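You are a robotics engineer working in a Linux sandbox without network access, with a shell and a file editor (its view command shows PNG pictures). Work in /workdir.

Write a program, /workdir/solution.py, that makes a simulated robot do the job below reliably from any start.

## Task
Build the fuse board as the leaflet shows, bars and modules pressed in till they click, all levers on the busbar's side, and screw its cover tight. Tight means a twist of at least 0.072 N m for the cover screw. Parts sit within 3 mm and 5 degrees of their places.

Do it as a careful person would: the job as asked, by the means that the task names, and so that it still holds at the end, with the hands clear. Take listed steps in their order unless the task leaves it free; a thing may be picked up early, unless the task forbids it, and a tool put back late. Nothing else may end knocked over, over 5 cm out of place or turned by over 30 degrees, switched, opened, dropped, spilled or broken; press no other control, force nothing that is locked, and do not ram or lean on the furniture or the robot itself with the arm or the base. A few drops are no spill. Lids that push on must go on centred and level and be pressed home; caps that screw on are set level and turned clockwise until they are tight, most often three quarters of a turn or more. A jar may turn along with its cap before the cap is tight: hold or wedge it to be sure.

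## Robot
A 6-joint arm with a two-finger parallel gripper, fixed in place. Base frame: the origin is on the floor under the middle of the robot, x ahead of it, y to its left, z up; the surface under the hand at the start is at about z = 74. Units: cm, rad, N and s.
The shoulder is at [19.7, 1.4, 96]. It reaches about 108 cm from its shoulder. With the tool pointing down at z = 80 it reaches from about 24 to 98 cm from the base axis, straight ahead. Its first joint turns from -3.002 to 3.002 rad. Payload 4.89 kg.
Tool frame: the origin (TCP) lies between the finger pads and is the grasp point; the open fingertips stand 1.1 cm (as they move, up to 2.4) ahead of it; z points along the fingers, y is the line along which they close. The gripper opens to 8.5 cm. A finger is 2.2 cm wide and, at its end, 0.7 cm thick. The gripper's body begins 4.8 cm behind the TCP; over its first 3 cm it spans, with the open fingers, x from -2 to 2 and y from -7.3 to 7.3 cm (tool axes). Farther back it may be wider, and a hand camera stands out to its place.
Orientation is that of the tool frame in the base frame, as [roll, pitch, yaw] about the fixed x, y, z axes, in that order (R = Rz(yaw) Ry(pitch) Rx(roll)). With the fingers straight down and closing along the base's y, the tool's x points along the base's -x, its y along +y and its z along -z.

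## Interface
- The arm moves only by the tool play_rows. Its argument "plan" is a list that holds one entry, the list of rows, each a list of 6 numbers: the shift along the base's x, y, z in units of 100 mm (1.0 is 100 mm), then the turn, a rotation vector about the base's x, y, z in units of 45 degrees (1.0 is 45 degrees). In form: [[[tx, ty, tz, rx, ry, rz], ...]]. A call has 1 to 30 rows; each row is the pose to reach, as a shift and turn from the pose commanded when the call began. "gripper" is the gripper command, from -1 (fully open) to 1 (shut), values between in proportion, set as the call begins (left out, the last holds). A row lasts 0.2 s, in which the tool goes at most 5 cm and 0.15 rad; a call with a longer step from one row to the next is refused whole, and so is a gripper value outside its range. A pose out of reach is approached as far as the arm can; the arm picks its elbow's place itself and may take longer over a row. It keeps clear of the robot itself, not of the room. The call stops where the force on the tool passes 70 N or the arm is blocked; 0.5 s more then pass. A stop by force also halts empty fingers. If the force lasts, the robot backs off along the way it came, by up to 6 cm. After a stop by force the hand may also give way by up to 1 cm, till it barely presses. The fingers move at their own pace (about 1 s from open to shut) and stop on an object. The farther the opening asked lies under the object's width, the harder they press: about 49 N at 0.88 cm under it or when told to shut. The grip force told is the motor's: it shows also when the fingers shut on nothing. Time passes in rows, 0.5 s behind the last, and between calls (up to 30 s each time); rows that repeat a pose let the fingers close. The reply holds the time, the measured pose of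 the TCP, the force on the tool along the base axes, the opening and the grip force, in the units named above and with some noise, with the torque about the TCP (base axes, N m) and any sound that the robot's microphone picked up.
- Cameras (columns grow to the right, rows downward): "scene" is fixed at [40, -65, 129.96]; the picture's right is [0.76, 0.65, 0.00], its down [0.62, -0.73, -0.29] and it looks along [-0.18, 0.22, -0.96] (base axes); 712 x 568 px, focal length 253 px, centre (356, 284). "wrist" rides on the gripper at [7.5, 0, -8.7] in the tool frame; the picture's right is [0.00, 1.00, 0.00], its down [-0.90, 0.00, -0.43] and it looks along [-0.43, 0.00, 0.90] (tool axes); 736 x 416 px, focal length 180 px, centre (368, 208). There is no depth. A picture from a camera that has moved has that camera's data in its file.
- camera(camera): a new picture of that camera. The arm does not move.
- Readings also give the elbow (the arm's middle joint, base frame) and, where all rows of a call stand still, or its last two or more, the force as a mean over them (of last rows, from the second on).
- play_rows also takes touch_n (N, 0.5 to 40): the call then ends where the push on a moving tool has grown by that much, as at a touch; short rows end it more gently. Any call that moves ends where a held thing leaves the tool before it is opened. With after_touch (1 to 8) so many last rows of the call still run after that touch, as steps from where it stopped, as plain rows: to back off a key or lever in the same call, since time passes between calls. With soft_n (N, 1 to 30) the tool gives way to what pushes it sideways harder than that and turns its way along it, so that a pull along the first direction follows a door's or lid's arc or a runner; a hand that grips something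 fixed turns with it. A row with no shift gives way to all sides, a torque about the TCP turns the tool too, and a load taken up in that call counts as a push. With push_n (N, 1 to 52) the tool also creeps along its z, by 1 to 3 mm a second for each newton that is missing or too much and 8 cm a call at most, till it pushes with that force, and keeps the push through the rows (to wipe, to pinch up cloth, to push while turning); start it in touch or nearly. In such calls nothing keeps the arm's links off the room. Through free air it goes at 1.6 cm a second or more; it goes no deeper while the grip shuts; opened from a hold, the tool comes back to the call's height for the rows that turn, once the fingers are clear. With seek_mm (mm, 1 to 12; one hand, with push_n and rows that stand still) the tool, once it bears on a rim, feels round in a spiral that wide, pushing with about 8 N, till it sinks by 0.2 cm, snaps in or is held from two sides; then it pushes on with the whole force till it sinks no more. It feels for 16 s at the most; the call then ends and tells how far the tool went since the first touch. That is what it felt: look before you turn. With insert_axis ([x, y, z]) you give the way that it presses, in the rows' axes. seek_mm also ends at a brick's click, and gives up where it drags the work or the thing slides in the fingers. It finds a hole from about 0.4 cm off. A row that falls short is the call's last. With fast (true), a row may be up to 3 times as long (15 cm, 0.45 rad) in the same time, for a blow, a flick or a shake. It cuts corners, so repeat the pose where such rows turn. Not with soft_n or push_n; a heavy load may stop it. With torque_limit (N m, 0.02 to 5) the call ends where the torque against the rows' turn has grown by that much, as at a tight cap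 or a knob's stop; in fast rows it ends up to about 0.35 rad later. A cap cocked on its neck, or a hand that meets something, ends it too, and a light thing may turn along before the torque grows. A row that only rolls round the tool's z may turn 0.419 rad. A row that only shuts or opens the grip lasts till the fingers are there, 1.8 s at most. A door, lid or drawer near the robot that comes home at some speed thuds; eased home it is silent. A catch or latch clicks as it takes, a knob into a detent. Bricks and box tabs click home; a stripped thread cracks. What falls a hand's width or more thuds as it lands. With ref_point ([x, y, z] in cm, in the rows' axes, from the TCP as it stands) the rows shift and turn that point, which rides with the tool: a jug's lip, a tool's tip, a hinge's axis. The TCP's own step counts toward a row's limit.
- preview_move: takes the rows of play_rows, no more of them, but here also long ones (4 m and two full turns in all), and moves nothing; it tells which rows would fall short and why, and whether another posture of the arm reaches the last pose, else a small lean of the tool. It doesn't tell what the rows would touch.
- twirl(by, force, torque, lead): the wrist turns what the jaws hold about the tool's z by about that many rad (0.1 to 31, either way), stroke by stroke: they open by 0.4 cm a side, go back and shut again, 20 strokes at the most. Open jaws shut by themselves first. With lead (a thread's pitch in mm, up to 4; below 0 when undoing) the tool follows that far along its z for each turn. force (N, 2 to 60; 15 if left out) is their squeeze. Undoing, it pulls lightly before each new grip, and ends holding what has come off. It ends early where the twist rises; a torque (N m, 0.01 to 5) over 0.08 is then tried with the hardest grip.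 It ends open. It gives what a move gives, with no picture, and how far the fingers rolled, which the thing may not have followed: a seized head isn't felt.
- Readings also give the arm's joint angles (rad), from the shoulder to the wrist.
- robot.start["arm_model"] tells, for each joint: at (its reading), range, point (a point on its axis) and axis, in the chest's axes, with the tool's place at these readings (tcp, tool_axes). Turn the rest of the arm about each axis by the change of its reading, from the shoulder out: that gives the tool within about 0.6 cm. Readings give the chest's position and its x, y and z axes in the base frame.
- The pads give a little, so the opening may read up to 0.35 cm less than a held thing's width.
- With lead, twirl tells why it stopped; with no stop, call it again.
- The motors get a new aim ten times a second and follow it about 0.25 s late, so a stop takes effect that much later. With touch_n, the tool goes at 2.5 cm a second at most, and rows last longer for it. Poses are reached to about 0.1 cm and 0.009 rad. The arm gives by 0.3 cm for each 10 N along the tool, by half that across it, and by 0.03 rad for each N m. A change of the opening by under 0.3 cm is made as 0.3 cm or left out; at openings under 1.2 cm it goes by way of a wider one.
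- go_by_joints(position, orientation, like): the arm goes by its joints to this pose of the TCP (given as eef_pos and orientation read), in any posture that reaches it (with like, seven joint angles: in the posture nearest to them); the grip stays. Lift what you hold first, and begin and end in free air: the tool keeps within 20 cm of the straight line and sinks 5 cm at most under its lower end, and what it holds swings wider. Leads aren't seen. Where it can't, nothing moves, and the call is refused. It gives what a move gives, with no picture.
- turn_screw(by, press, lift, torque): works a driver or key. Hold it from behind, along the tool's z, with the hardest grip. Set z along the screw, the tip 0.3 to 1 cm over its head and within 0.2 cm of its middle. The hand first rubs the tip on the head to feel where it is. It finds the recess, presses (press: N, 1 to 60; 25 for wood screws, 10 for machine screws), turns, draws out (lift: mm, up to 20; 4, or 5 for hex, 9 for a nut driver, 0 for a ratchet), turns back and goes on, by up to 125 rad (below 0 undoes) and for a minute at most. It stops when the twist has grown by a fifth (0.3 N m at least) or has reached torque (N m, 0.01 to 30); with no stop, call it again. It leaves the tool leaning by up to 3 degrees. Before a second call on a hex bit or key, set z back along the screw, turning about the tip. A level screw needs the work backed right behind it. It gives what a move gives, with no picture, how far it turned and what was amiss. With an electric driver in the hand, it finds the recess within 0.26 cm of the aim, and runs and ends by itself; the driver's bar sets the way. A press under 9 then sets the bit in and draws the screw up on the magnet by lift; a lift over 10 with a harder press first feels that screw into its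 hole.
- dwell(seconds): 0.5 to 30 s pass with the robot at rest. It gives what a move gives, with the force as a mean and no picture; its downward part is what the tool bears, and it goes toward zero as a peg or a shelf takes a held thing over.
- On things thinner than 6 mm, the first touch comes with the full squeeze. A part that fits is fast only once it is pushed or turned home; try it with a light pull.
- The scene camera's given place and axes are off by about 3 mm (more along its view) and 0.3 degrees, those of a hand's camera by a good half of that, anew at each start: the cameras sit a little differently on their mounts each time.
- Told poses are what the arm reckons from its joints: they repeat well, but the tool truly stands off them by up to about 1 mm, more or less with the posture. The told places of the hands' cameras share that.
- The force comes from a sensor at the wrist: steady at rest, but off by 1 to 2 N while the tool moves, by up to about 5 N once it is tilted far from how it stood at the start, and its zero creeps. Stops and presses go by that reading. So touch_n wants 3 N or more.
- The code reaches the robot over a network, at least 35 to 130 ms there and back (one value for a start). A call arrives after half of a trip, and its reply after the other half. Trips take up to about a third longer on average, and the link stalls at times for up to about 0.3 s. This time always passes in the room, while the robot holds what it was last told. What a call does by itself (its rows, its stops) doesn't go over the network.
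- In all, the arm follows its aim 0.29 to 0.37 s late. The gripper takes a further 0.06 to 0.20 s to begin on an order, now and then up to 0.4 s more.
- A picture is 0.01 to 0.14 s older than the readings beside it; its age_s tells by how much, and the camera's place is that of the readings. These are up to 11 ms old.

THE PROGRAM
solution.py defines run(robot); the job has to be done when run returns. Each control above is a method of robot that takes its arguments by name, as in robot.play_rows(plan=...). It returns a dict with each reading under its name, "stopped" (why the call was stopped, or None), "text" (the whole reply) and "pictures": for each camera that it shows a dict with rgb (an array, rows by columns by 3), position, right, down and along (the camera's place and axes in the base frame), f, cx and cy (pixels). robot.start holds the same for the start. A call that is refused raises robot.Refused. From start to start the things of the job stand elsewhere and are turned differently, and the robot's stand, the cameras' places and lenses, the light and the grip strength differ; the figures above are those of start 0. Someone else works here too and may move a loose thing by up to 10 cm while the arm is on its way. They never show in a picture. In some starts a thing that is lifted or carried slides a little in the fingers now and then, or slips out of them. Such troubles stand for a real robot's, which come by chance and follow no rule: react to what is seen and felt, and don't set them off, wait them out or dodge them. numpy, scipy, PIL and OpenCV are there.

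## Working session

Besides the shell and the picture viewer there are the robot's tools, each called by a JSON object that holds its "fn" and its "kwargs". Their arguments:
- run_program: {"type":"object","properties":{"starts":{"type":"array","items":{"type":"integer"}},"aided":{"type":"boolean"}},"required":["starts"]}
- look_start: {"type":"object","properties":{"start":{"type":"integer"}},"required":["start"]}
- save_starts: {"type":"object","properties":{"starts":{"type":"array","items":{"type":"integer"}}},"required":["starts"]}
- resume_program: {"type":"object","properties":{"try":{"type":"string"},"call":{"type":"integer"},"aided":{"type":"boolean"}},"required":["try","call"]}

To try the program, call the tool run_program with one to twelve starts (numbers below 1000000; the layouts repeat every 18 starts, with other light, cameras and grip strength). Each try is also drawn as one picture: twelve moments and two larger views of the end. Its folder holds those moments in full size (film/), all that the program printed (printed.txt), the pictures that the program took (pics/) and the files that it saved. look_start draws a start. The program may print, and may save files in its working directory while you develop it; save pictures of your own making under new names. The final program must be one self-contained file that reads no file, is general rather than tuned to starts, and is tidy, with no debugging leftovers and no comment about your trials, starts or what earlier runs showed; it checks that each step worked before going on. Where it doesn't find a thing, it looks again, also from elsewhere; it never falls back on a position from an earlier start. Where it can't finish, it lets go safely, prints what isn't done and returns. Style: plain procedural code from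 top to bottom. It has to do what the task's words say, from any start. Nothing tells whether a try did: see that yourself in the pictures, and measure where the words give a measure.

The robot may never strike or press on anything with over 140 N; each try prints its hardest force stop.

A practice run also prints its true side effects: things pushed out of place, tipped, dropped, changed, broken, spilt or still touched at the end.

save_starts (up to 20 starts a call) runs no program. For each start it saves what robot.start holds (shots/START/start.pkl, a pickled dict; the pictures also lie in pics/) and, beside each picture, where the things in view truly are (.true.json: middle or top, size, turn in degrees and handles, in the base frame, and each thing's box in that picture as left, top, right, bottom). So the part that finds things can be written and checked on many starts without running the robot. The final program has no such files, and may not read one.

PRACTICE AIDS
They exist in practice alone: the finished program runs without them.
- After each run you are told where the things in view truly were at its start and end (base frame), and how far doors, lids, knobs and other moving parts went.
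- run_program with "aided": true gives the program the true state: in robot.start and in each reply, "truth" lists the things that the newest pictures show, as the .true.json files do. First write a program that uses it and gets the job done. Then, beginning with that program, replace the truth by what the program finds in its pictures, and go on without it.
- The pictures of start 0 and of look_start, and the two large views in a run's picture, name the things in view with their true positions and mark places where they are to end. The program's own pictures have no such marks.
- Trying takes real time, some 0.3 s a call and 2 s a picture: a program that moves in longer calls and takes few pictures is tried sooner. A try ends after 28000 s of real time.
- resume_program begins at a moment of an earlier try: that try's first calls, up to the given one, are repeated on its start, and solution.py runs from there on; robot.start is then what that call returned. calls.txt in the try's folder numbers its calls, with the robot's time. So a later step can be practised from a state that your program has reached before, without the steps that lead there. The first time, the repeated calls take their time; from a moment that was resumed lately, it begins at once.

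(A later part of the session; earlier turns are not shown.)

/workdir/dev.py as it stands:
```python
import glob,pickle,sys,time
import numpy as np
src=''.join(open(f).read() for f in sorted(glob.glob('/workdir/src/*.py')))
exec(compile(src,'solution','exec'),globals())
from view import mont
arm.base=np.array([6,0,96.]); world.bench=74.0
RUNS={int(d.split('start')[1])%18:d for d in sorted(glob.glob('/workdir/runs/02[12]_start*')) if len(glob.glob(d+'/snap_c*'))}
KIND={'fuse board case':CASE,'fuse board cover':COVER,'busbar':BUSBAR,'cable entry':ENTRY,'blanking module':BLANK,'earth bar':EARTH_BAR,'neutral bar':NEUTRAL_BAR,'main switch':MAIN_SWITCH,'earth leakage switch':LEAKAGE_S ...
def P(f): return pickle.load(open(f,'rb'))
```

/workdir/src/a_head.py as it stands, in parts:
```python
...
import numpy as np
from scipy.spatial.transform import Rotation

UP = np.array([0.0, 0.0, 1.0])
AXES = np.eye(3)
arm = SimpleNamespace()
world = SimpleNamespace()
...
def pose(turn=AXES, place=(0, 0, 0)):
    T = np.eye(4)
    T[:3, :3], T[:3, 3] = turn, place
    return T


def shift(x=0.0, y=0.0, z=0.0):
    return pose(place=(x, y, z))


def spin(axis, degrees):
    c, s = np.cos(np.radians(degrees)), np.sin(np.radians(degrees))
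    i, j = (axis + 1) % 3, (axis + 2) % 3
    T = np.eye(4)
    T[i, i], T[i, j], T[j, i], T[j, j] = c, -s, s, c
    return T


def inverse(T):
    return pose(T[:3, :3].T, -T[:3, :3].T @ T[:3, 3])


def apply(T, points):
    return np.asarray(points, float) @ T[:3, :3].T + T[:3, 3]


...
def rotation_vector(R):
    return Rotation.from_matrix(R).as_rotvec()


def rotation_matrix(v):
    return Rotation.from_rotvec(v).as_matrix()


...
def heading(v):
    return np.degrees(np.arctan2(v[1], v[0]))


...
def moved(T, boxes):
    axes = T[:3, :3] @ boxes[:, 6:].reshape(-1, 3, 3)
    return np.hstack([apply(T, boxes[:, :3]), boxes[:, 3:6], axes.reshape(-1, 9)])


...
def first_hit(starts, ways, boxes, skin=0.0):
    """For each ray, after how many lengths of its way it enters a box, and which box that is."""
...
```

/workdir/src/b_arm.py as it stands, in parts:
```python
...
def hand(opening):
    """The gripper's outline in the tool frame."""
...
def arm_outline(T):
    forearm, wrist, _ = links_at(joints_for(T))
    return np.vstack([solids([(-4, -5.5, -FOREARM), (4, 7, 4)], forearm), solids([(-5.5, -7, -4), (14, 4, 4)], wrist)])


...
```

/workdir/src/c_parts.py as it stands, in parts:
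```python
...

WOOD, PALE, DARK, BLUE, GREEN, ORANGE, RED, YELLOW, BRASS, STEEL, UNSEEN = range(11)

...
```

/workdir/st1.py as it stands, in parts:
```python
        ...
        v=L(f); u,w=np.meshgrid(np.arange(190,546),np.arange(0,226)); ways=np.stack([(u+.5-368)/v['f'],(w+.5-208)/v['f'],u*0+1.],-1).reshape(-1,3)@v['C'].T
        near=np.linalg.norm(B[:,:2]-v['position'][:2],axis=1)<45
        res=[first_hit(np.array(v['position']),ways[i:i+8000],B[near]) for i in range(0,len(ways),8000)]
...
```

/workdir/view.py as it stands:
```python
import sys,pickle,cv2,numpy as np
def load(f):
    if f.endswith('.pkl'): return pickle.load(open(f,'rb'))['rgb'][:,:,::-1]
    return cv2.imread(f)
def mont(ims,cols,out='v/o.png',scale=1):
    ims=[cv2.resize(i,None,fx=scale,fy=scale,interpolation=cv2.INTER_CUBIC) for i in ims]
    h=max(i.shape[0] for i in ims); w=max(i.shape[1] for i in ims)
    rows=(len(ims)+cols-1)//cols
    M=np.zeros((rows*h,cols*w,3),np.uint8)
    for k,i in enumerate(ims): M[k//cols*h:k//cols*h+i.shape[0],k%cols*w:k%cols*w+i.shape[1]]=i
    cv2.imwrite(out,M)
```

View /workdir/v/o.png

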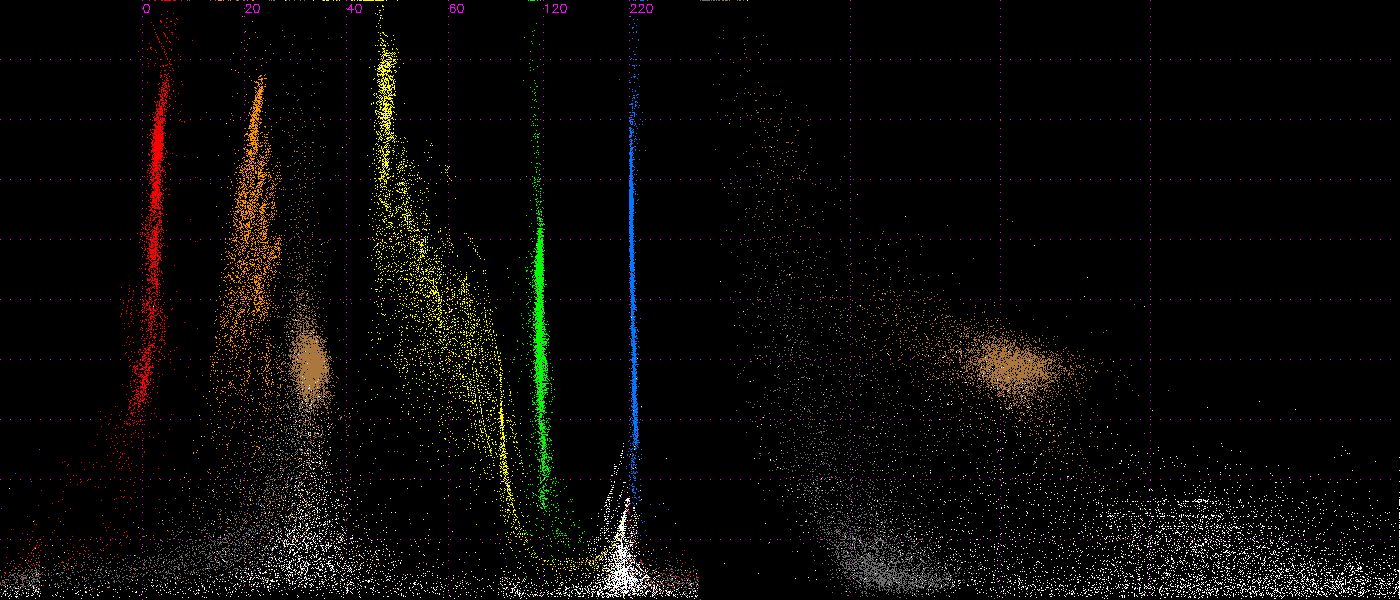

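```bash
cd /workdir && sed -i 's/WOOD, PALE, DARK, BLUE, GREEN, ORANGE, RED, YELLOW, BRASS, STEEL, UNSEEN = range(11)/WOOD, ORANGE, RED, YELLOW, GREEN, BLUE, PALE, DARK, STEEL, BRASS, UNSEEN = range(11)/' src/c_parts.py && cat > src/d_vision.py <<'E'


# ---------------------------------------------------------------- seeing

HUES = [(24, 28, 39, 43), (8, 13, 25, 29), (-30, -15, 8, 13), (39, 44, 75, 90), (75, 95, 150, 170), (190, 205, 240, 260)]
WOOD_TINT = np.float32([1.21, 1.0, 0.74])
ON_BENCH = np.eye(6)[[0, 1, 5]]
NO_BOXES = np.zeros((0, 15))


def ramp(values, zero, one):
    return np.clip((values - zero) / (one - zero), 0, 1)


def rays(view, u, v):
    """The directions in which a view's pixels look."""
    ahead = np.stack(np.broadcast_arrays((u - view.centre[0]) / view.f, (v - view.centre[1]) / view.f, 1.0), -1)
    return ahead @ eye_of(view)[:3, :3].T


def eye_of(view):
    return view.told @ world.mount[view.camera]


def project(view, points):
    seen = apply(inverse(eye_of(view)), points)
    return view.f * seen[..., :2] / np.maximum(seen[..., 2:], 0.01) + view.centre


def sample(image, pixels, how=cv2.INTER_LINEAR):
    pixels = np.float32(pixels).reshape(len(pixels), -1, 2)
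    return cv2.remap(image, pixels, None, how)


def balance(view):
    """Gains that take the camera's colour cast out, judged by the wood of the bench."""
    hue, strength, light = cv2.split(cv2.cvtColor(view.rgb, cv2.COLOR_RGB2HSV))
    wood = (abs(hue - 32) < 14) & (abs(strength - 0.46) < 0.14) & (light > 50) & (light < 245) & (view.weight > 0.2 * view.weight.max())
    tints = world.tints[view.camera]
    if wood.mean() > 0.02 and len(tints) < 12:
        tints.append(np.median(view.rgb[wood] / view.rgb[wood][:, 1:2], 0))
    gains = WOOD_TINT / np.median(tints, 0) if tints else np.ones(3, np.float32)
    return gains / gains.min()


def shades_of(view):
    """How much each pixel looks like each of the colours."""
    rgb = np.minimum(view.rgb * balance(view), 255)
    hue, strength, _ = cv2.split(cv2.cvtColor(rgb, cv2.COLOR_RGB2HSV))
    hue[hue > 300] -= 360
    coloured = ramp(strength + 0.07 * (abs(hue - 30) > 20), 0.2, 0.33)
    shades = [coloured * ramp(hue, a, b) * ramp(hue, d, c) for a, b, c, d in HUES]
    light, wood = rgb.mean(2), shades[WOOD] * ramp(strength, 0.56, 0.48)
    usual = (light * wood * view.weight).sum() / ((wood * view.weight).sum() + 1e-6) + 1
    light /= (cv2.blur(light * wood, (61, 61)) + 0.01 * usual) / (cv2.blur(wood, (61, 61)) + 0.01)
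    dark = np.maximum((1 - coloured) * ramp(light, 1.05, 0.75), ramp(light, 0.45, 0.25))
    steel = np.maximum(1 - coloured, dark)
    brass = ramp(hue, 28, 34) * ramp(hue, 65, 55) * ramp(strength, 0.4, 0.52)
    return [np.uint8(255 * s) for s in shades + [(1 - coloured) * ramp(light, 0.55, 0.9), dark, steel, brass]]


def view_of(camera, picture):
    """A picture with its camera's pose, its colours, and a weight for each pixel by how sharply it sees from above."""
    told = pose(np.column_stack([picture["right"], picture["down"], picture["along"]]), picture["position"])
    robot = moved(arm.at, hand(arm.opening))
    view = SimpleNamespace(camera=camera, told=told, f=picture["f"], centre=np.array([picture["cx"], picture["cy"]]) - 0.5,
                           rgb=cv2.GaussianBlur(np.float32(picture["rgb"]), (0, 0), 0.6),
                           robot=robot if camera == "wrist" else np.vstack([robot, arm_outline(arm.at)]))
    rows, columns = view.rgb.shape[:2]
    ways = rays(view, np.arange(1.5, columns, 4), np.arange(1.5, rows, 4)[:, None])
    free = np.isinf(first_hit(told[:3, 3], ways.reshape(-1, 3), view.robot, 0.1)[0]).reshape(ways.shape[:2])
    steep = np.maximum(-ways[..., 2], 0) / np.linalg.norm(ways, axis=2)
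    weight = free * steep ** 6 * (view.f / max(told[2, 3] - world.bench, 20)) ** 2 / 30
    view.weight = cv2.resize(np.float32(weight), (columns, rows))
    view.shades = shades_of(view)
    return view


def plan_view(views, colour, corner, size, grain):
    """A map of one colour in the level plane through the corner, blended from the views."""
    total, weights = np.zeros(size[::-1], np.float32), 1e-4
    for view in views:
        lens = np.array([[view.f, 0, view.centre[0]], [0, view.f, view.centre[1]], [0, 0, 1]])
        warp = lens @ (inverse(eye_of(view)) @ pose(grain * AXES, corner))[:3, [0, 1, 3]]
        shade, weight = (cv2.warpPerspective(image, warp, size, flags=cv2.WARP_INVERSE_MAP | cv2.INTER_LINEAR)
                         for image in (view.shades[colour], view.weight))
        total += shade * weight
        weights += weight
    return total / weights / 255


def pattern(kind, rest):
    """The thing seen from above: points with their colours, in groups; the last group rings it and should differ."""
    boxes, step = moved(rest, kind.boxes), kind.grain / 2
    line_up = np.arange(-kind.radius - 6 * step, kind.radius + 6 * step, step)
    starts = np.stack(np.broadcast_arrays(line_up, line_up[:, None], 50.0), -1)
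    drop, index = first_hit(starts.reshape(-1, 3), np.tile(-UP, (starts.size // 3, 1)), boxes)
    empty = np.isinf(drop).reshape(starts.shape[:2])
    away, nearest = distance_transform_edt(empty, return_indices=True)
    colours = kind.colours[index].reshape(empty.shape)[tuple(nearest)]
    starts[..., 2] -= drop.reshape(empty.shape)[tuple(nearest)]
    groups = []
    for colour in np.unique(kind.colours):
        depth = distance_transform_edt(~empty & (colours == colour))
        if depth.max():
            groups.append(depth >= min(depth.max(), 2))
    groups.append((away >= 3) & (away <= 4) & (colours != WOOD) & (colours != BRASS))
    groups = [np.c_[starts[group], colours[group]] for group in groups]
    return [group[np.unique(np.int32(np.arange(40) * 0.618 % 1 * len(group)))] for group in groups]


def agreement(means):
    """One score from the mean shade of each group of a pattern."""
    return np.prod([mean + 0.03 for mean in means[:-1]], 0) ** (1 / (len(means) - 1)) * (1 - means[-1])


def search(kind, rest, views, low, high, count):
    """The poses between two corners of the bench where the thing's pattern suits the views best."""
    grain, groups, maps = kind.grain, pattern(kind, rest), {}
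    edge = int(kind.radius / grain) + 5
    columns, rows = np.int32((high - low) / grain)
    for group in groups:
        group[:, 2] = np.round(group[:, 2] / (3 * grain)) * 3 * grain if kind.grain > 0.6 else np.round(group[:, 2] / grain) * grain
        for height, colour in set(map(tuple, group[:, 2:])) - set(maps):
            maps[height, colour] = plan_view(views, int(colour), np.r_[low - edge * grain, world.bench + height],
                                             (columns + 2 * edge, rows + 2 * edge), grain)
    found = []
    for half_turn in (0, 180):
        best, best_yaw = np.zeros((2, rows, columns), np.float32)
        for yaw in range(half_turn, half_turn + 180, 5):
            means = []
            for group in groups:
                cells = np.int32(np.round(apply(spin(2, yaw), group[:, :3]) / grain)) + edge
                total = np.zeros_like(best)
                for (i, j, _), key in zip(cells, group[:, 2:]):
                    total += maps[tuple(key)][j:j + rows, i:i + columns]
                means.append(total / len(group) if len(group) else total)
            score = agreement(means)
            best_yaw[score > best] = yaw
            best = np.maximum(best, score)
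        for j, i in np.argwhere((best >= cv2.dilate(best, np.ones((9, 9)))) & (best > 0.15)):
            found.append((best[j, i], shift(*(low + grain * np.array([i, j])), world.bench) @ spin(2, best_yaw[j, i]) @ rest))
    return sorted(found, key=lambda f: -f[0])[:count]


def in_sight(view, points, boxes):
    """Which points lie in the picture, hidden neither by the robot nor by the boxes."""
    eye, pixels = eye_of(view)[:3, 3], project(view, points)
    seen = ((pixels > 6) & (pixels < 2 * view.centre - 6)).all(1)
    if seen.any():
        ways, middle = eye - points[seen], points[seen].mean(0)
        share = np.clip((boxes[:, :3] - middle) @ (eye - middle) / np.sum((eye - middle) ** 2), 0, 1)
        aside = np.linalg.norm(boxes[:, :3] - middle - share[:, None] * (eye - middle), axis=1)
        near = aside < np.linalg.norm(boxes[:, 3:6], axis=1) + np.linalg.norm(points[seen] - middle, axis=1).max()
        seen[seen] = first_hit(points[seen], ways, np.vstack([view.robot, boxes[near]]), -0.025)[0] > 1
    return seen


def edge_matches(kind, T, view, others, reach):
    """For the edge points in sight: the point, how its pixel shifts across the edge as it moves, the miss and its weight."""
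    points, ways = apply(T, kind.points), kind.ways @ T[:3, :3].T
    seen = in_sight(view, points, np.vstack([moved(T, kind.boxes), others]))
    pixels = project(view, points)
    along = project(view, points + 0.01 * ways) - pixels
    seen &= np.linalg.norm(along, axis=1) > 0.016
    if not seen.any():
        return np.zeros((0, 3)), np.zeros((0, 3)), np.zeros(0), np.zeros(0)
    points, pixels, along = points[seen], pixels[seen], along[seen] / np.linalg.norm(along[seen], axis=1)[:, None]
    across, steps = along[:, ::-1] * (-1, 1), np.arange(-reach - 1, reach + 1.01, 0.25)
    profile = sum(sample(view.rgb, (pixels + k * along)[:, None] + across[:, None] * steps[:, None], cv2.INTER_CUBIC) for k in (-1, 0, 1))
    slope = np.linalg.norm(profile[:, 4:] - profile[:, :-4], axis=2) / (profile.mean((1, 2)) + 60)[:, None]
    peaks = (slope[:, 1:-1] >= slope[:, :-2]) & (slope[:, 1:-1] > slope[:, 2:])
    merit = peaks * np.sqrt(slope[:, 1:-1]) * np.exp(-0.5 * (steps[3:-3] / (0.6 * reach)) ** 2)
    peak = merit.argmax(1)
    before, top, after = (slope[np.arange(len(peak)), peak + k] for k in range(3))
    miss = steps[peak + 3] + 0.125 * (before - after) / np.minimum(before - 2 * top + after, -1e-9)
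    rate = np.stack([((project(view, points + 0.001 * way) - pixels) * across).sum(1) / 0.001 for way in AXES], 1)
    return points, rate, miss, peaks.any(1) * ramp(top, 0.03, 0.2)


def robust_solution(A, miss, weight, scale, doubt):
    """Least squares that gives way to outliers; doubt is how far each unknown may be expected to be off."""
    x = np.zeros(A.shape[1])
    for width in (3, 2, 1, 1, 1):
        trust = weight ** 2 / (1 + ((miss - A @ x) / (width * scale)) ** 2) / (4 * scale) ** 2
        x = np.linalg.solve(A.T @ (A * trust[:, None]) + np.diag(1 / doubt ** 2), A.T @ (trust * miss))
    return x


def twisted(twist):
    return pose(rotation_matrix(twist[3:]), twist[:3])


def fit(kind, T, views, others=NO_BOXES, freedom=ON_BENCH, reaches=(4, 3, 2, 1.5), mount=False):
    """Moves a pose, by the twists allowed, till the thing's edges lie on those in the views. Also gives the share that do."""
    for reach in reaches:
        middle, rows, misses, weights = apply(T, kind.middle), [], [], []
        for view in views:
            points, rate, miss, weight = edge_matches(kind, T, view, others, reach)
            eye = eye_of(view)
            camera = np.c_[rate @ eye[:3, :3], np.cross(points - eye[:3, 3], rate) @ eye[:3, :3]]
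            rows.append(np.c_[np.c_[rate, np.cross(points - middle, rate)] @ freedom.T, -camera * mount])
            misses.append(miss)
            weights.append(weight)
        A, miss, weight = np.vstack(rows), np.concatenate(misses), np.concatenate(weights)
        doubt = np.r_[np.where(freedom[:, 3:].any(1), 0.1, 0.5), [0.2] * 3, [0.004] * 3]
        x = robust_solution(A, miss, weight, 0.15 * reach, doubt)
        T = pose(place=middle) @ twisted(x[:-6] @ freedom) @ pose(place=-middle) @ T
        world.mount[views[0].camera] = world.mount[views[0].camera] @ twisted(x[-6:])
    return T, (np.sqrt(weight) * (abs(miss - A @ x) < 0.6)).sum() / (len(miss) + 5)


def likeness(kind, T, views, others=NO_BOXES):
    """How well the colours in the views bear out that the thing is at T, and how well it is in sight."""
    groups = pattern(kind, pose(T[:3, :3]))
    members = np.concatenate([[k] * len(group) for k, group in enumerate(groups)]).astype(int)
    points, colours = np.vstack(groups)[:, :3] + T[:3, 3], np.int32(np.vstack(groups)[:, 3])
    shade, weights = np.zeros((2, len(points)))
    for view in views:
        pixels = project(view, points)
        weight = sample(view.weight, pixels)[:, 0] * in_sight(view, points + 0.05 * UP, np.vstack([moved(T, kind.boxes), others]))
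        for colour in set(colours):
            shade += (colours == colour) * weight * sample(view.shades[colour], pixels)[:, 0] / 255
        weights += weight
    shade, weights = (np.bincount(members, values, len(groups)) for values in (shade, weights))
    return agreement(shade / (weights + 1e-6)), weights.sum() / len(points)
E
python3 - <<'E'
s=open('/workdir/src/a_head.py').read()
s=s.replace("from scipy.spatial","from scipy.ndimage import distance_transform_edt\nfrom scipy.spatial")
open('/workdir/src/a_head.py','w').write(s)
E
cat >> dev.py <<'E'
def V(f,cam='wrist'):
    d=P(f) if isinstance(f,str) else f
    arm.at=pose(Rotation.from_euler('xyz',d['orientation']).as_matrix(),d['eef_pos']); arm.opening=d.get('opening',d.get('gripper_width'))
    return view_of(cam,d['pictures'][cam] if 'pictures' in d else d)
def reset():
    world.mount={'wrist':np.eye(4),'scene':np.eye(4)}; world.tints={'wrist':[],'scene':[]}; world.bench=74.0
reset()
PAL=np.array([(60,110,150),(0,140,255),(0,0,255),(0,255,255),(0,255,0),(255,80,0),(255,255,255),(120,0,120),(0,0,0),(0,150,150)],np.float32)
def show(v):
    S=np.stack(v.shades,-1).astype(np.float32)/255
    return np.uint8(np.clip(S@PAL,0,255)*(0.4+0.6*(v.weight>0))[...,None])
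def bgr(v): return np.uint8(np.clip(v.rgb,0,255))[:,:,::-1].copy()
def overlay(v,kind,T,others=NO_BOXES,s=4,pad=10):
    pts=apply(T,kind.points); uv=project(v,pts); seen=in_sight(v,pts,np.vstack([moved(T,kind.boxes),others]))
    im=cv2.resize(bgr(v),None,fx=s,fy=s,interpolation=cv2.INTER_CUBIC)
    for u in uv[seen]: cv2.circle(im,(int(((u[0]+.5)*s-.5)*16),int(((u[1]+.5)*s-.5)*16)),14,(255,0,255),-1,cv2.LINE_AA,4)
    lo=np.maximum((uv.min(0)-pad)*s,0).astype(int); hi=((uv.max(0)+pad)*s).astype(int)
    return im[lo[1]:hi[1],lo[0]:hi[0]]
E
python3 - <<'E'
from dev import *
ims=[]
for lay,f in ((0,'s2'),(9,'s3'),(12,'s4')):
    reset(); t=time.time(); vs=[V(g) for g in sorted(glob.glob(RUNS[lay]+'/snap_s*'))]; print((time.time()-t)/len(vs))
    v=V(RUNS[lay]+f'/snap_{f}.pkl'); ims+=[bgr(v)[:300],show(v)[:300]]
mont(ims,2)
E
```

```text
0.029680073261260986
0.02589294910430908
0.02522897720336914
```

View /workdir/v/o.png

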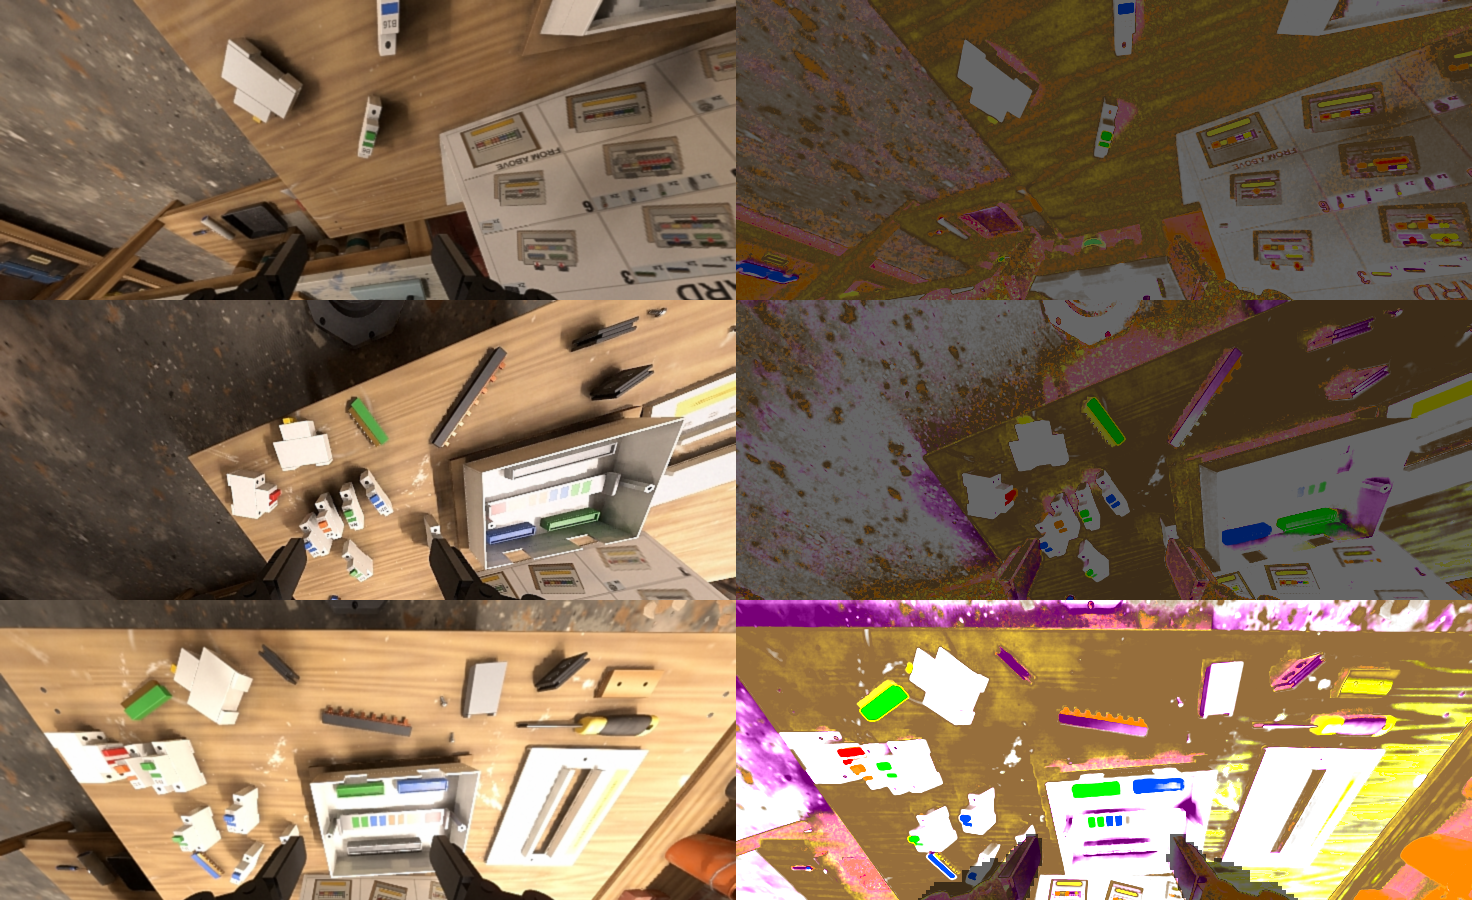

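```bash
cd /workdir && python3 - <<'E'
s=open('/workdir/src/d_vision.py').read()
s=s.replace("view.robot, 0.1)[0])","view.robot)[0])")
s=s.replace("""    gains = WOOD_TINT / np.median(tints, 0) if tints else np.ones(3, np.float32)
    return gains / gains.min()
""","""    return WOOD_TINT / np.median(tints, 0) if tints else np.ones(3, np.float32)
""")
s=s.replace("    rgb = np.minimum(view.rgb * balance(view), 255)\n","    rgb = view.rgb * (1 + (balance(view) - 1) * ramp(view.rgb[..., 1:2], 255, 235))\n")
open('/workdir/src/d_vision.py','w').write(s)
E
cat > t1.py <<'E'
from dev import *
lays=[int(a) for a in sys.argv[1:]] or sorted(RUNS)
for lay in lays:
    reset(); d=RUNS[lay]; vs=[V(g) for g in sorted(glob.glob(d+'/snap_s*'))]; tr=P(d+'/start.pkl')['truth']
    C=np.array([t['centre'][:2] for t in tr]); low,high=C.min(0)-20,C.max(0)+20
    print('== layout',lay)
    for name,k in list(KIND.items())+[('',DRIVER),('',SCREW_STAND),('',LEAFLET)]:
        t0=time.time(); out=[]
        for r,rest in enumerate(k.rests):
            if k is BUSBAR and r==2: continue
            for sc,T in search(k,rest,vs,low,high,4):
                e=min([np.linalg.norm(apply(T,k.middle)-t['centre']) for t in tr if t['name']==name]+[99])
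                out.append((sc,r,e))
        out.sort(reverse=True)
        print(f'{k.name:22s} {time.time()-t0:4.1f}s',' '.join(f"{'*' if e<1 else ''}{sc:.2f}/{r}" for sc,r,e in out[:7]))
E
python3 t1.py 0 9 12
```

```text
== layout 0Traceback (most recent call last):
  File "/workdir/t1.py", line 11, in <module>
    for sc,T in search(k,rest,vs,low,high,4):
                ~~~~~~^^^^^^^^^^^^^^^^^^^^^^
  File "solution", line 506, in search
  File "solution", line 496, in pattern
IndexError: index 0 is out of bounds for axis 0 with size 0
```

```bash
cd /workdir && python3 - <<'E'
s=open('/workdir/src/d_vision.py').read()
s=s.replace("""    groups.append((away >= 3) & (away <= 4) & (colours != WOOD) & (colours != BRASS))
    groups = [np.c_[starts[group], colours[group]] for group in groups]
""","""    colours[empty & np.isin(colours, (WOOD, BRASS))] = STEEL
    groups = [np.c_[starts[group], colours[group]] for group in groups + [(away >= 3) & (away <= 4)]]
""")
s=s.replace("total / len(group) if len(group) else total","total / len(group)")
open('/workdir/src/d_vision.py','w').write(s)
E
python3 t1.py 0 9 12
```

```text
== layout 0
case                    0.5s *0.43/0
cover                   0.2s *0.89/0 0.39/0 0.31/0 0.31/0
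busbar                  0.9s *0.60/0 0.52/0 0.49/0 *0.48/0 0.47/1 0.46/1 0.45/1
cable entry             0.6s *0.86/0 *0.85/0 0.75/1 0.75/1 0.71/1 0.71/1 0.70/0
blanking module         0.6s *0.93/1 *0.90/1 0.79/0 0.79/0 0.78/1 0.78/1 0.77/0
earth bar               0.8s *0.77/1 0.55/0 0.46/0 0.45/0 0.45/0 0.27/1 *0.26/1
neutral bar             0.8s *0.75/1 0.49/0 0.48/0 0.48/0 0.46/0 0.32/1 0.26/1
main switch             1.3s *0.76/2 0.60/1 0.54/1 0.53/1 0.53/2 0.50/1 0.50/2
earth leakage switch    1.3s *0.82/2 0.62/1 0.58/1 0.54/2 0.53/2 0.53/1 0.53/1
orange lever breaker    1.4s *0.73/0 0.68/1 0.62/1 0.61/2 0.61/2 0.61/2 0.61/1
blue lever breaker      1.3s 0.62/1 0.60/1 0.57/2 *0.57/0 0.56/2 0.56/1 0.56/2
green lever breaker     1.4s *0.65/0 0.57/1 0.56/1 0.56/2 0.56/1 0.55/1 0.55/2
screwdriver             0.4s 0.69/0 0.44/0 0.38/0 0.36/0
screw stand             0.4s 0.80/0 0.80/0 0.80/0 0.78/0
leaflet                 0.1s 0.75/0 0.70/0 0.67/0 0.66/0
== layout 9
case                    0.5s *0.51/0
cover                   0.2s *0.71/0 0.34/0 0.33/0 0.29/0
busbar                  1.1s *0.59/1 0.54/1 0.52/1 0.47/0 0.47/0 0.47/1 0.45/0
cable entry             0.7s 0.76/0 0.76/0 0.73/0 0.71/1 0.70/1 0.70/0 0.69/1
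blanking module         0.7s *0.86/1 0.85/0 *0.82/1 0.79/0 0.78/1 0.75/0 0.75/0
earth bar               0.9s *0.83/1 0.52/0 0.50/0 0.50/0 0.47/0 0.43/1 0.36/1
neutral bar             0.9s *0.40/1 0.36/0 0.34/0 0.31/0 0.31/0 *0.26/1 0.24/1
main switch             1.5s *0.79/2 *0.60/1 0.54/1 0.51/2 0.48/1 0.47/1 *0.44/2
earth leakage switch    1.5s *0.77/2 *0.53/1 0.53/2 0.51/1 0.51/2 0.50/1 0.50/1
orange lever breaker    1.6s *0.72/0 *0.62/0 0.57/1 0.57/2 0.56/2 0.56/2 *0.55/0
blue lever breaker      1.6s *0.64/0 0.58/1 0.58/1 0.56/2 0.53/1 0.53/1 0.52/2
green lever breaker     1.6s *0.61/0 0.57/1 0.56/1 0.52/1 0.51/1 0.51/2 0.48/2
screwdriver             0.4s 0.71/0 0.37/0 0.36/0 0.36/0
screw stand             0.5s 0.87/0 0.85/0 0.80/0 0.80/0
leaflet                 0.1s 0.68/0 0.63/0 0.63/0 0.61/0
== layout 12
case                    0.5s *0.37/0
cover                   0.2s *0.59/0 0.38/0 0.37/0 0.37/0
busbar                  1.0s *0.67/1 0.61/1 0.49/0 0.48/1 0.48/1 0.46/0 0.44/0
cable entry             0.6s *0.94/0 *0.90/0 *0.82/0 *0.81/0 0.63/1 0.62/1 0.60/1
blanking module         0.6s *0.91/1 *0.87/1 0.85/0 0.85/0 0.80/0 0.79/0 0.75/1
earth bar               0.9s *0.87/1 0.48/0 0.46/0 0.45/0 0.45/0 *0.35/1 0.27/1
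neutral bar             0.8s *0.59/1 0.33/0 0.32/0 0.32/0 0.31/0 0.30/1 *0.28/1
main switch             1.2s *0.67/2 *0.56/1 0.55/1 0.54/2 0.48/2 0.48/1 0.48/1
earth leakage switch    1.3s *0.81/2 0.60/2 0.59/2 0.58/1 0.58/2 0.52/1 0.52/1
orange lever breaker    1.3s *0.87/0 *0.71/0 *0.71/0 0.61/1 0.60/1 0.57/2 0.55/1
blue lever breaker      1.3s 0.57/2 0.55/2 *0.54/0 0.51/2 0.51/2 0.49/1 0.49/1
green lever breaker     1.3s *0.72/0 0.58/2 0.58/2 *0.54/0 0.54/1 *0.53/0 0.53/2
screwdriver             0.4s 0.59/0 0.41/0 0.38/0 0.37/0
screw stand             0.4s 0.83/0 0.81/0 0.81/0 0.80/0
leaflet                 0.1s 0.69/0 0.61/0 0.59/0 0.59/0
```

```bash
cd /workdir && cat > t2.py <<'E'
from dev import *
lays=[int(a) for a in sys.argv[1:]] or sorted(RUNS)
def best_views(vs,T,k,n=4):
    p=apply(T,k.middle)[None]
    return sorted(vs,key=lambda v:-sample(v.weight,project(v,p))[0,0])[:n]
for lay in lays:
    reset(); d=RUNS[lay]; vs=[V(g) for g in sorted(glob.glob(d+'/snap_s*'))]; tr=P(d+'/start.pkl')['truth']
    C=np.array([t['centre'][:2] for t in tr]); low,high=C.min(0)-20,C.max(0)+20
    print('== layout',lay)
    for name,k in list(KIND.items())+[('',DRIVER),('',SCREW_STAND),('',LEAFLET)]:
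        t0=time.time(); out=[]
        for r,rest in enumerate(k.rests):
            if k is BUSBAR and r==2: continue
            for sc,T in search(k,rest,vs,low,high,6):
                bv=best_views(vs,T,k); T,sup=fit(k,T,bv,reaches=(3,2,1.5)); li,w=likeness(k,T,vs)
                e=min([np.linalg.norm(apply(T,k.middle)-t['centre']) for t in tr if t['name']==name]+[99])
                out.append((sup*li,sup,li,r,e))
        out.sort(reverse=True)
        print(f'{k.name[:12]:12s} {time.time()-t0:4.1f}s',' '.join(f"{'*' if e<.5 else ''}{sup:.2f}x{li:.2f}/{r}" for _,sup,li,r,e in out[:6]))
E
python3 t2.py 0 9 12
```

```text
== layout 0
case          0.6s *0.35x0.73/0
cover         0.4s *0.75x0.94/0 0.19x0.49/0 0.16x0.31/0 0.17x0.23/0 0.16x0.24/0 0.16x0.21/0
busbar        1.2s *0.51x0.66/0 *0.58x0.50/0 0.42x0.65/0 0.30x0.40/1 0.23x0.43/1 0.21x0.45/1
cable entry   0.7s *0.47x0.90/0 *0.47x0.90/0 0.37x0.67/1 0.35x0.64/0 0.29x0.73/1 0.26x0.70/1
blanking mod  0.7s 0.72x1.00/1 *0.79x0.89/1 0.45x0.61/0 0.29x0.79/0 0.26x0.69/0 0.18x0.84/0
earth bar     0.9s *0.71x0.76/1 0.26x0.40/0 0.21x0.36/0 0.20x0.37/0 0.18x0.35/0 0.18x0.34/0
neutral bar   0.9s *0.52x0.78/1 0.18x0.57/0 0.20x0.45/0 0.21x0.36/0 0.24x0.31/1 0.20x0.35/0
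main switch   1.5s *0.60x0.58/2 0.22x0.50/1 0.19x0.55/2 0.23x0.44/2 0.19x0.49/1 0.21x0.44/1
earth leakag  1.6s *0.79x0.75/2 0.21x0.51/1 0.18x0.54/1 0.22x0.44/2 0.19x0.48/1 0.21x0.43/1
orange lever  1.6s *0.62x0.78/0 *0.55x0.63/0 *0.55x0.61/0 0.37x0.64/2 0.33x0.53/1 0.26x0.63/1
blue lever b  1.6s *0.76x0.69/0 *0.49x0.49/0 0.33x0.50/1 0.27x0.58/1 *0.29x0.46/0 0.24x0.48/1
green lever   1.6s *0.75x0.71/0 *0.55x0.63/0 0.25x0.55/1 *0.32x0.42/0 0.38x0.34/0 0.22x0.54/2
screwdriver   0.5s 0.51x0.66/0 0.32x0.32/0 0.23x0.33/0 0.22x0.24/0 0.20x0.24/0 0.18x0.13/0
screw stand   0.4s 0.24x0.76/0 0.24x0.72/0 0.24x0.72/0 0.23x0.77/0 0.23x0.71/0 0.17x0.70/0
leaflet       0.1s 0.26x0.87/0 0.19x0.72/0 0.15x0.58/0 0.14x0.52/0 0.16x0.41/0 0.18x0.34/0
== layout 9
case          0.6s *0.56x0.89/0
cover         0.4s *0.65x0.82/0 0.19x0.30/0 0.16x0.30/0 0.21x0.21/0 0.19x0.21/0 0.17x0.19/0
busbar        1.3s *0.65x0.61/1 0.59x0.52/1 0.63x0.44/1 0.54x0.50/1 0.42x0.44/1 0.38x0.36/0
cable entry   0.8s 0.69x0.75/0 0.55x0.67/0 0.46x0.76/1 0.39x0.72/1 0.30x0.62/1 0.27x0.64/1
blanking mod  0.8s *0.62x0.93/1 *0.56x0.75/1 0.39x0.51/0 0.22x0.75/0 0.29x0.58/0 0.21x0.76/0
earth bar     1.1s *0.81x0.88/1 0.30x0.46/0 0.42x0.30/1 0.37x0.31/0 0.45x0.26/0 0.24x0.47/0
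neutral bar   1.1s *0.88x0.40/1 0.71x0.22/1 0.82x0.17/1 0.47x0.19/1 0.46x0.17/1 0.31x0.24/0
main switch   1.9s *0.77x0.91/2 0.30x0.62/1 0.32x0.57/2 0.22x0.48/1 0.22x0.42/2 0.22x0.41/1
earth leakag  1.8s *0.77x0.67/2 0.33x0.62/1 0.35x0.39/2 0.18x0.49/1 0.20x0.45/1 0.26x0.30/0
orange lever  1.7s *0.71x0.72/0 *0.72x0.63/0 *0.61x0.52/0 0.29x0.52/2 0.25x0.59/0 0.20x0.62/0
blue lever b  1.8s *0.73x0.71/0 *0.75x0.54/0 *0.65x0.48/0 *0.42x0.38/0 0.22x0.46/2 0.27x0.36/1
green lever   1.8s *0.74x0.63/0 *0.72x0.55/0 *0.67x0.43/0 0.24x0.64/1 0.27x0.46/2 0.21x0.55/2
screwdriver   0.5s 0.53x0.74/0 0.20x0.32/0 0.44x0.13/0 0.25x0.19/0 0.43x0.09/0 0.37x0.10/0
screw stand   0.5s 0.20x0.88/0 0.21x0.73/0 0.17x0.85/0 0.22x0.67/0 0.17x0.69/0 0.16x0.61/0
leaflet       0.2s 0.77x0.56/0 0.21x0.65/0 0.26x0.52/0 0.22x0.56/0 0.16x0.52/0 0.17x0.45/0
== layout 12
case          0.5s *0.32x0.72/0
cover         0.4s *0.39x0.69/0 0.22x0.36/0 0.12x0.38/0 0.11x0.34/0 0.08x0.35/0 0.10x0.17/0
busbar        1.2s *0.79x0.76/1 0.67x0.62/1 0.53x0.51/1 0.26x0.41/1 0.19x0.48/1 0.26x0.35/0
cable entry   0.7s *0.75x0.95/0 *0.75x0.95/0 *0.61x0.82/0 *0.58x0.79/0 0.36x0.59/1 0.29x0.61/1
blanking mod  0.7s *0.76x0.86/1 0.64x0.86/1 0.34x0.71/0 0.32x0.61/0 0.27x0.52/0 0.23x0.59/0
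earth bar     0.9s *0.76x0.92/1 0.20x0.41/0 *0.21x0.33/1 0.20x0.28/0 0.22x0.23/1 0.14x0.35/0
neutral bar   1.0s *0.70x0.60/1 0.77x0.17/1 0.35x0.27/1 0.25x0.32/1 0.39x0.17/1 0.21x0.21/0
main switch   1.6s *0.71x0.86/2 0.30x0.54/1 0.28x0.41/1 0.31x0.35/0 0.32x0.32/0 0.22x0.39/2
earth leakag  1.4s *0.74x0.61/2 0.23x0.44/2 0.18x0.52/1 0.18x0.47/2 0.19x0.40/1 0.20x0.38/1
orange lever  1.5s *0.63x0.89/0 *0.68x0.76/0 *0.60x0.48/0 *0.47x0.55/0 0.20x0.55/1 0.20x0.50/1
blue lever b  1.7s *0.71x0.58/0 *0.68x0.52/0 0.21x0.48/2 0.20x0.51/2 0.22x0.42/1 0.25x0.38/1
green lever   1.6s *0.72x0.85/0 *0.74x0.59/0 *0.51x0.62/0 *0.44x0.49/0 0.28x0.44/0 0.22x0.43/1
screwdriver   0.5s 0.61x0.59/0 0.16x0.41/0 0.18x0.34/0 0.38x0.13/0 0.17x0.13/0 0.14x0.15/0
screw stand   0.4s 0.18x0.76/0 0.17x0.75/0 0.17x0.71/0 0.15x0.77/0 0.11x0.77/0 0.10x0.73/0
leaflet       0.2s 0.34x0.68/0 0.15x0.68/0 0.18x0.45/0 0.09x0.43/0 0.09x0.43/0 0.14x0.23/0
```

```bash
cd /workdir && cat > t3.py <<'E'
from dev import *
lays=[int(a) for a in sys.argv[1:]] or sorted(RUNS)
M={}
for lay in lays:
    reset(); d=RUNS[lay]; vs=[V(g) for g in sorted(glob.glob(d+'/snap_s*'))]; cs=[V(g) for g in sorted(glob.glob(d+'/snap_c*'))]
    t=[t for t in P(sorted(glob.glob(d+'/snap_c*'))[0])['truth'] if 'case' in t['name']][0]; T0=shift(*t['centre'][:2],74)@spin(2,t['yaw'])
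    sc,T=search(CASE,CASE.rests[0],cs,T0[:2,3]-20,T0[:2,3]+20,1)[0]
    T,s0=fit(CASE,T,cs,reaches=(6,4,3))
    out=[]
    for sel in (cs,cs[:3],cs+vs):
        world.mount['wrist']=np.eye(4)
        T1,s=fit(CASE,T,sel,freedom=np.eye(6)[[0,1,2,5]],reaches=(4,3,2,1.5,1.5,1.5),mount=True); E=inverse(T0)@T1; m=world.mount['wrist']
        print(lay,len(sel),f'{s0:.2f} {s:.2f}',E[:3,3].round(3),round(heading(E[:3,0]),2),'mount',m[:3,3].round(3),np.degrees(rotation_vector(m[:3,:3])).round(2))
    M[lay]=m
pickle.dump(M,open('v/mounts.pkl','wb'))
mont([overlay(v,CASE,T1,s=2) for v in cs[:2]],2)
E
python3 t3.py
```

```text
0 5 0.35 0.70 [ 0.013 -0.074 -0.002] -0.27 mount [-0.107  0.019 -0.086] [-0.04 -0.04 -0.08]
0 3 0.35 0.68 [-0.005 -0.1   -0.09 ] -0.2 mount [-0.057 -0.015 -0.002] [-0.07 -0.08 -0.15]
0 13 0.35 0.69 [ 0.015 -0.074 -0.018] -0.17 mount [-0.095  0.033 -0.061] [ 0.   -0.03 -0.17]
1 5 0.46 0.52 [-0.     0.059 -0.029] -0.57 mount [-0.013 -0.017  0.008] [ 0.04 -0.05  0.27]
1 3 0.46 0.54 [-0.011  0.056 -0.064] -0.28 mount [-0.023 -0.062  0.013] [-0.06  0.11  0.  ]
1 14 0.46 0.50 [ 0.004  0.069 -0.031] -0.36 mount [-0.016  0.019 -0.006] [0.09 0.06 0.06]
2 5 0.17 0.23 [-1.057  0.048 -0.19 ] -4.68 mount [-0.13  -0.045  0.173] [-0.05  0.29  0.17]
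2 3 0.17 0.24 [-0.996  0.012 -0.059] -4.18 mount [-0.029 -0.032  0.003] [-0.17  0.08  0.09]
2 15 0.17 0.24 [-1.081  0.046 -0.036] -4.49 mount [ 0.042 -0.104 -0.065] [-0.27 -0.08  0.01]
3 5 0.31 0.00 [0.007 0.127 0.035] -0.56 mount [-0.105 -0.079 -0.179] [-0.02  0.05 -0.02]
3 3 0.31 0.67 [-0.056  0.15  -0.139] -0.69 mount [-0.187 -0.138 -0.024] [-0.01  0.19  0.27]
3 15 0.31 0.00 [-0.001  0.132  0.036] -0.37 mount [-0.173 -0.065 -0.199] [ 0.02  0.2  -0.1 ]
4 5 0.32 0.73 [ 0.084  0.04  -0.034] -0.05 mount [ 0.017 -0.125 -0.139] [-0.21 -0.11  0.09]
4 3 0.32 0.73 [ 0.074  0.053 -0.069] -0.15 mount [ 0.009 -0.135 -0.095] [-0.22 -0.11  0.19]
4 13 0.32 0.75 [ 0.086  0.044 -0.021] 0.08 mount [ 0.004 -0.118 -0.121] [-0.18 -0.03 -0.01]
6 5 0.18 0.63 [-0.092 -0.079 -0.052] -0.46 mount [0.081 0.021 0.038] [-0.18 -0.06  0.1 ]
6 3 0.18 0.63 [-0.082 -0.063 -0.041] -0.26 mount [0.059 0.015 0.011] [-0.23  0.04 -0.04]
6 14 0.18 0.60 [-0.091 -0.07  -0.04 ] -0.3 mount [0.09  0.026 0.035] [-0.15 -0.   -0.06]
7 5 0.27 0.65 [ 0.088 -0.075 -0.088] -0.22 mount [ 0.15  -0.103 -0.076] [-0.15  0.05  0.14]
7 3 0.27 0.66 [ 0.085 -0.065 -0.094] 0.09 mount [ 0.148 -0.149 -0.079] [-0.27  0.18 -0.13]
7 14 0.27 0.65 [ 0.084 -0.071 -0.079] -0.12 mount [ 0.168 -0.097 -0.084] [-0.13  0.05  0.04]
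8 5 0.22 0.00 [0.05  0.025 0.002] -2.08 mount [-0.068  0.043 -0.138] [0.16 0.03 0.05]
8 3 0.22 0.74 [-0.023  0.037 -0.341] 0.02 mount [-0.053 -0.143 -0.038] [-0.19  0.03 -0.02]
8 13 0.22 0.00 [ 0.058  0.007 -0.105] -0.73 mount [-0.134  0.014 -0.143] [ 0.12  0.05 -0.02]
9 5 0.31 0.00 [-0.048  0.006 -0.079] 0.36 mount [ 0.038 -0.219 -0.152] [-0.01 -0.12 -0.05]
9 3 0.31 0.78 [-0.069  0.038 -0.084] 0.47 mount [ 0.061 -0.236 -0.108] [-0.05 -0.17 -0.2 ]
9 15 0.31 0.80 [-0.028  0.031 -0.1  ] 0.36 mount [ 0.038 -0.244 -0.133] [-0.01 -0.14 -0.04]
10 5 0.17 0.20 [ 0.127  0.492 -0.019] -7.87 mount [-0.098 -0.044  0.026] [0.1  0.08 0.04]
10 3 0.17 0.20 [0.123 0.43  0.047] -7.99 mount [-0.028 -0.055 -0.02 ] [ 0.08 -0.04  0.04]
10 13 0.17 0.23 [ 0.125  0.473 -0.054] -7.57 mount [-0.011 -0.054  0.041] [ 0.05 -0.08  0.  ]
11 5 0.37 0.75 [ 0.039  0.017 -0.003] -0.13 mount [-0.094  0.02   0.077] [ 0.21 -0.05 -0.05]
11 3 0.37 0.74 [0.053 0.003 0.041] -0.0 mount [-0.094 -0.006  0.017] [ 0.14 -0.01 -0.15]
11 16 0.37 0.74 [ 0.04   0.015 -0.015] -0.21 mount [-0.125  0.021  0.073] [ 0.19 -0.02  0.05]
12 5 0.46 0.61 [-0.019  0.125  0.008] -0.59 mount [-0.01  -0.069 -0.117] [-0.23  0.    0.21]
12 3 0.46 0.67 [-0.004  0.034 -0.186] -0.35 mount [ 0.009 -0.123  0.062] [-0.18  0.15  0.1 ]
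12 13 0.46 0.00 [-0.028  0.082  0.04 ] -0.41 mount [-0.    -0.068 -0.182] [-0.21  0.13  0.09]
13 5 0.29 0.70 [-0.062  0.143 -0.136] -0.01 mount [-0.117  0.196 -0.024] [-0.05 -0.05  0.06]
13 3 0.29 0.72 [-0.046  0.176 -0.233] 0.41 mount [-0.084  0.12   0.053] [-0.2   0.1  -0.32]
13 14 0.29 0.68 [-0.059  0.147 -0.134] -0.01 mount [-0.096  0.184 -0.026] [-0.06 -0.1   0.04]
14 5 0.24 0.69 [-0.005  0.012 -0.033] -0.66 mount [-0.089  0.052  0.061] [-0.22 -0.14  0.11]
14 3 0.24 0.70 [-0.003  0.023  0.02 ] -0.58 mount [-0.116  0.066  0.019] [-0.23 -0.08  0.06]
14 15 0.24 0.67 [-0.002  0.012 -0.039] -0.46 mount [-0.087  0.079  0.082] [-0.16 -0.06 -0.09]
15 5 0.21 0.26 [-0.059 -0.329  0.026] 2.2 mount [-0.026  0.036 -0.091] [-0.09  0.07 -0.25]
15 3 0.21 0.27 [-0.064 -0.246 -0.006] 1.59 mount [ 0.057  0.082 -0.027] [ 0.03 -0.14 -0.18]
15 14 0.21 0.30 [-0.062 -0.203  0.015] 1.1 mount [-0.061  0.022 -0.095] [-0.12  0.09 -0.09]
17 5 0.29 0.77 [ 0.061 -0.01  -0.028] 0.4 mount [-0.006 -0.125  0.053] [-0.04  0.05 -0.09]
17 3 0.29 0.78 [ 0.049 -0.024  0.009] 0.22 mount [-0.11  -0.119  0.001] [-0.05  0.17  0.14]
17 14 0.29 0.77 [ 0.062 -0.007 -0.043] 0.16 mount [-0.103 -0.152  0.081] [-0.07  0.15  0.2 ]
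```

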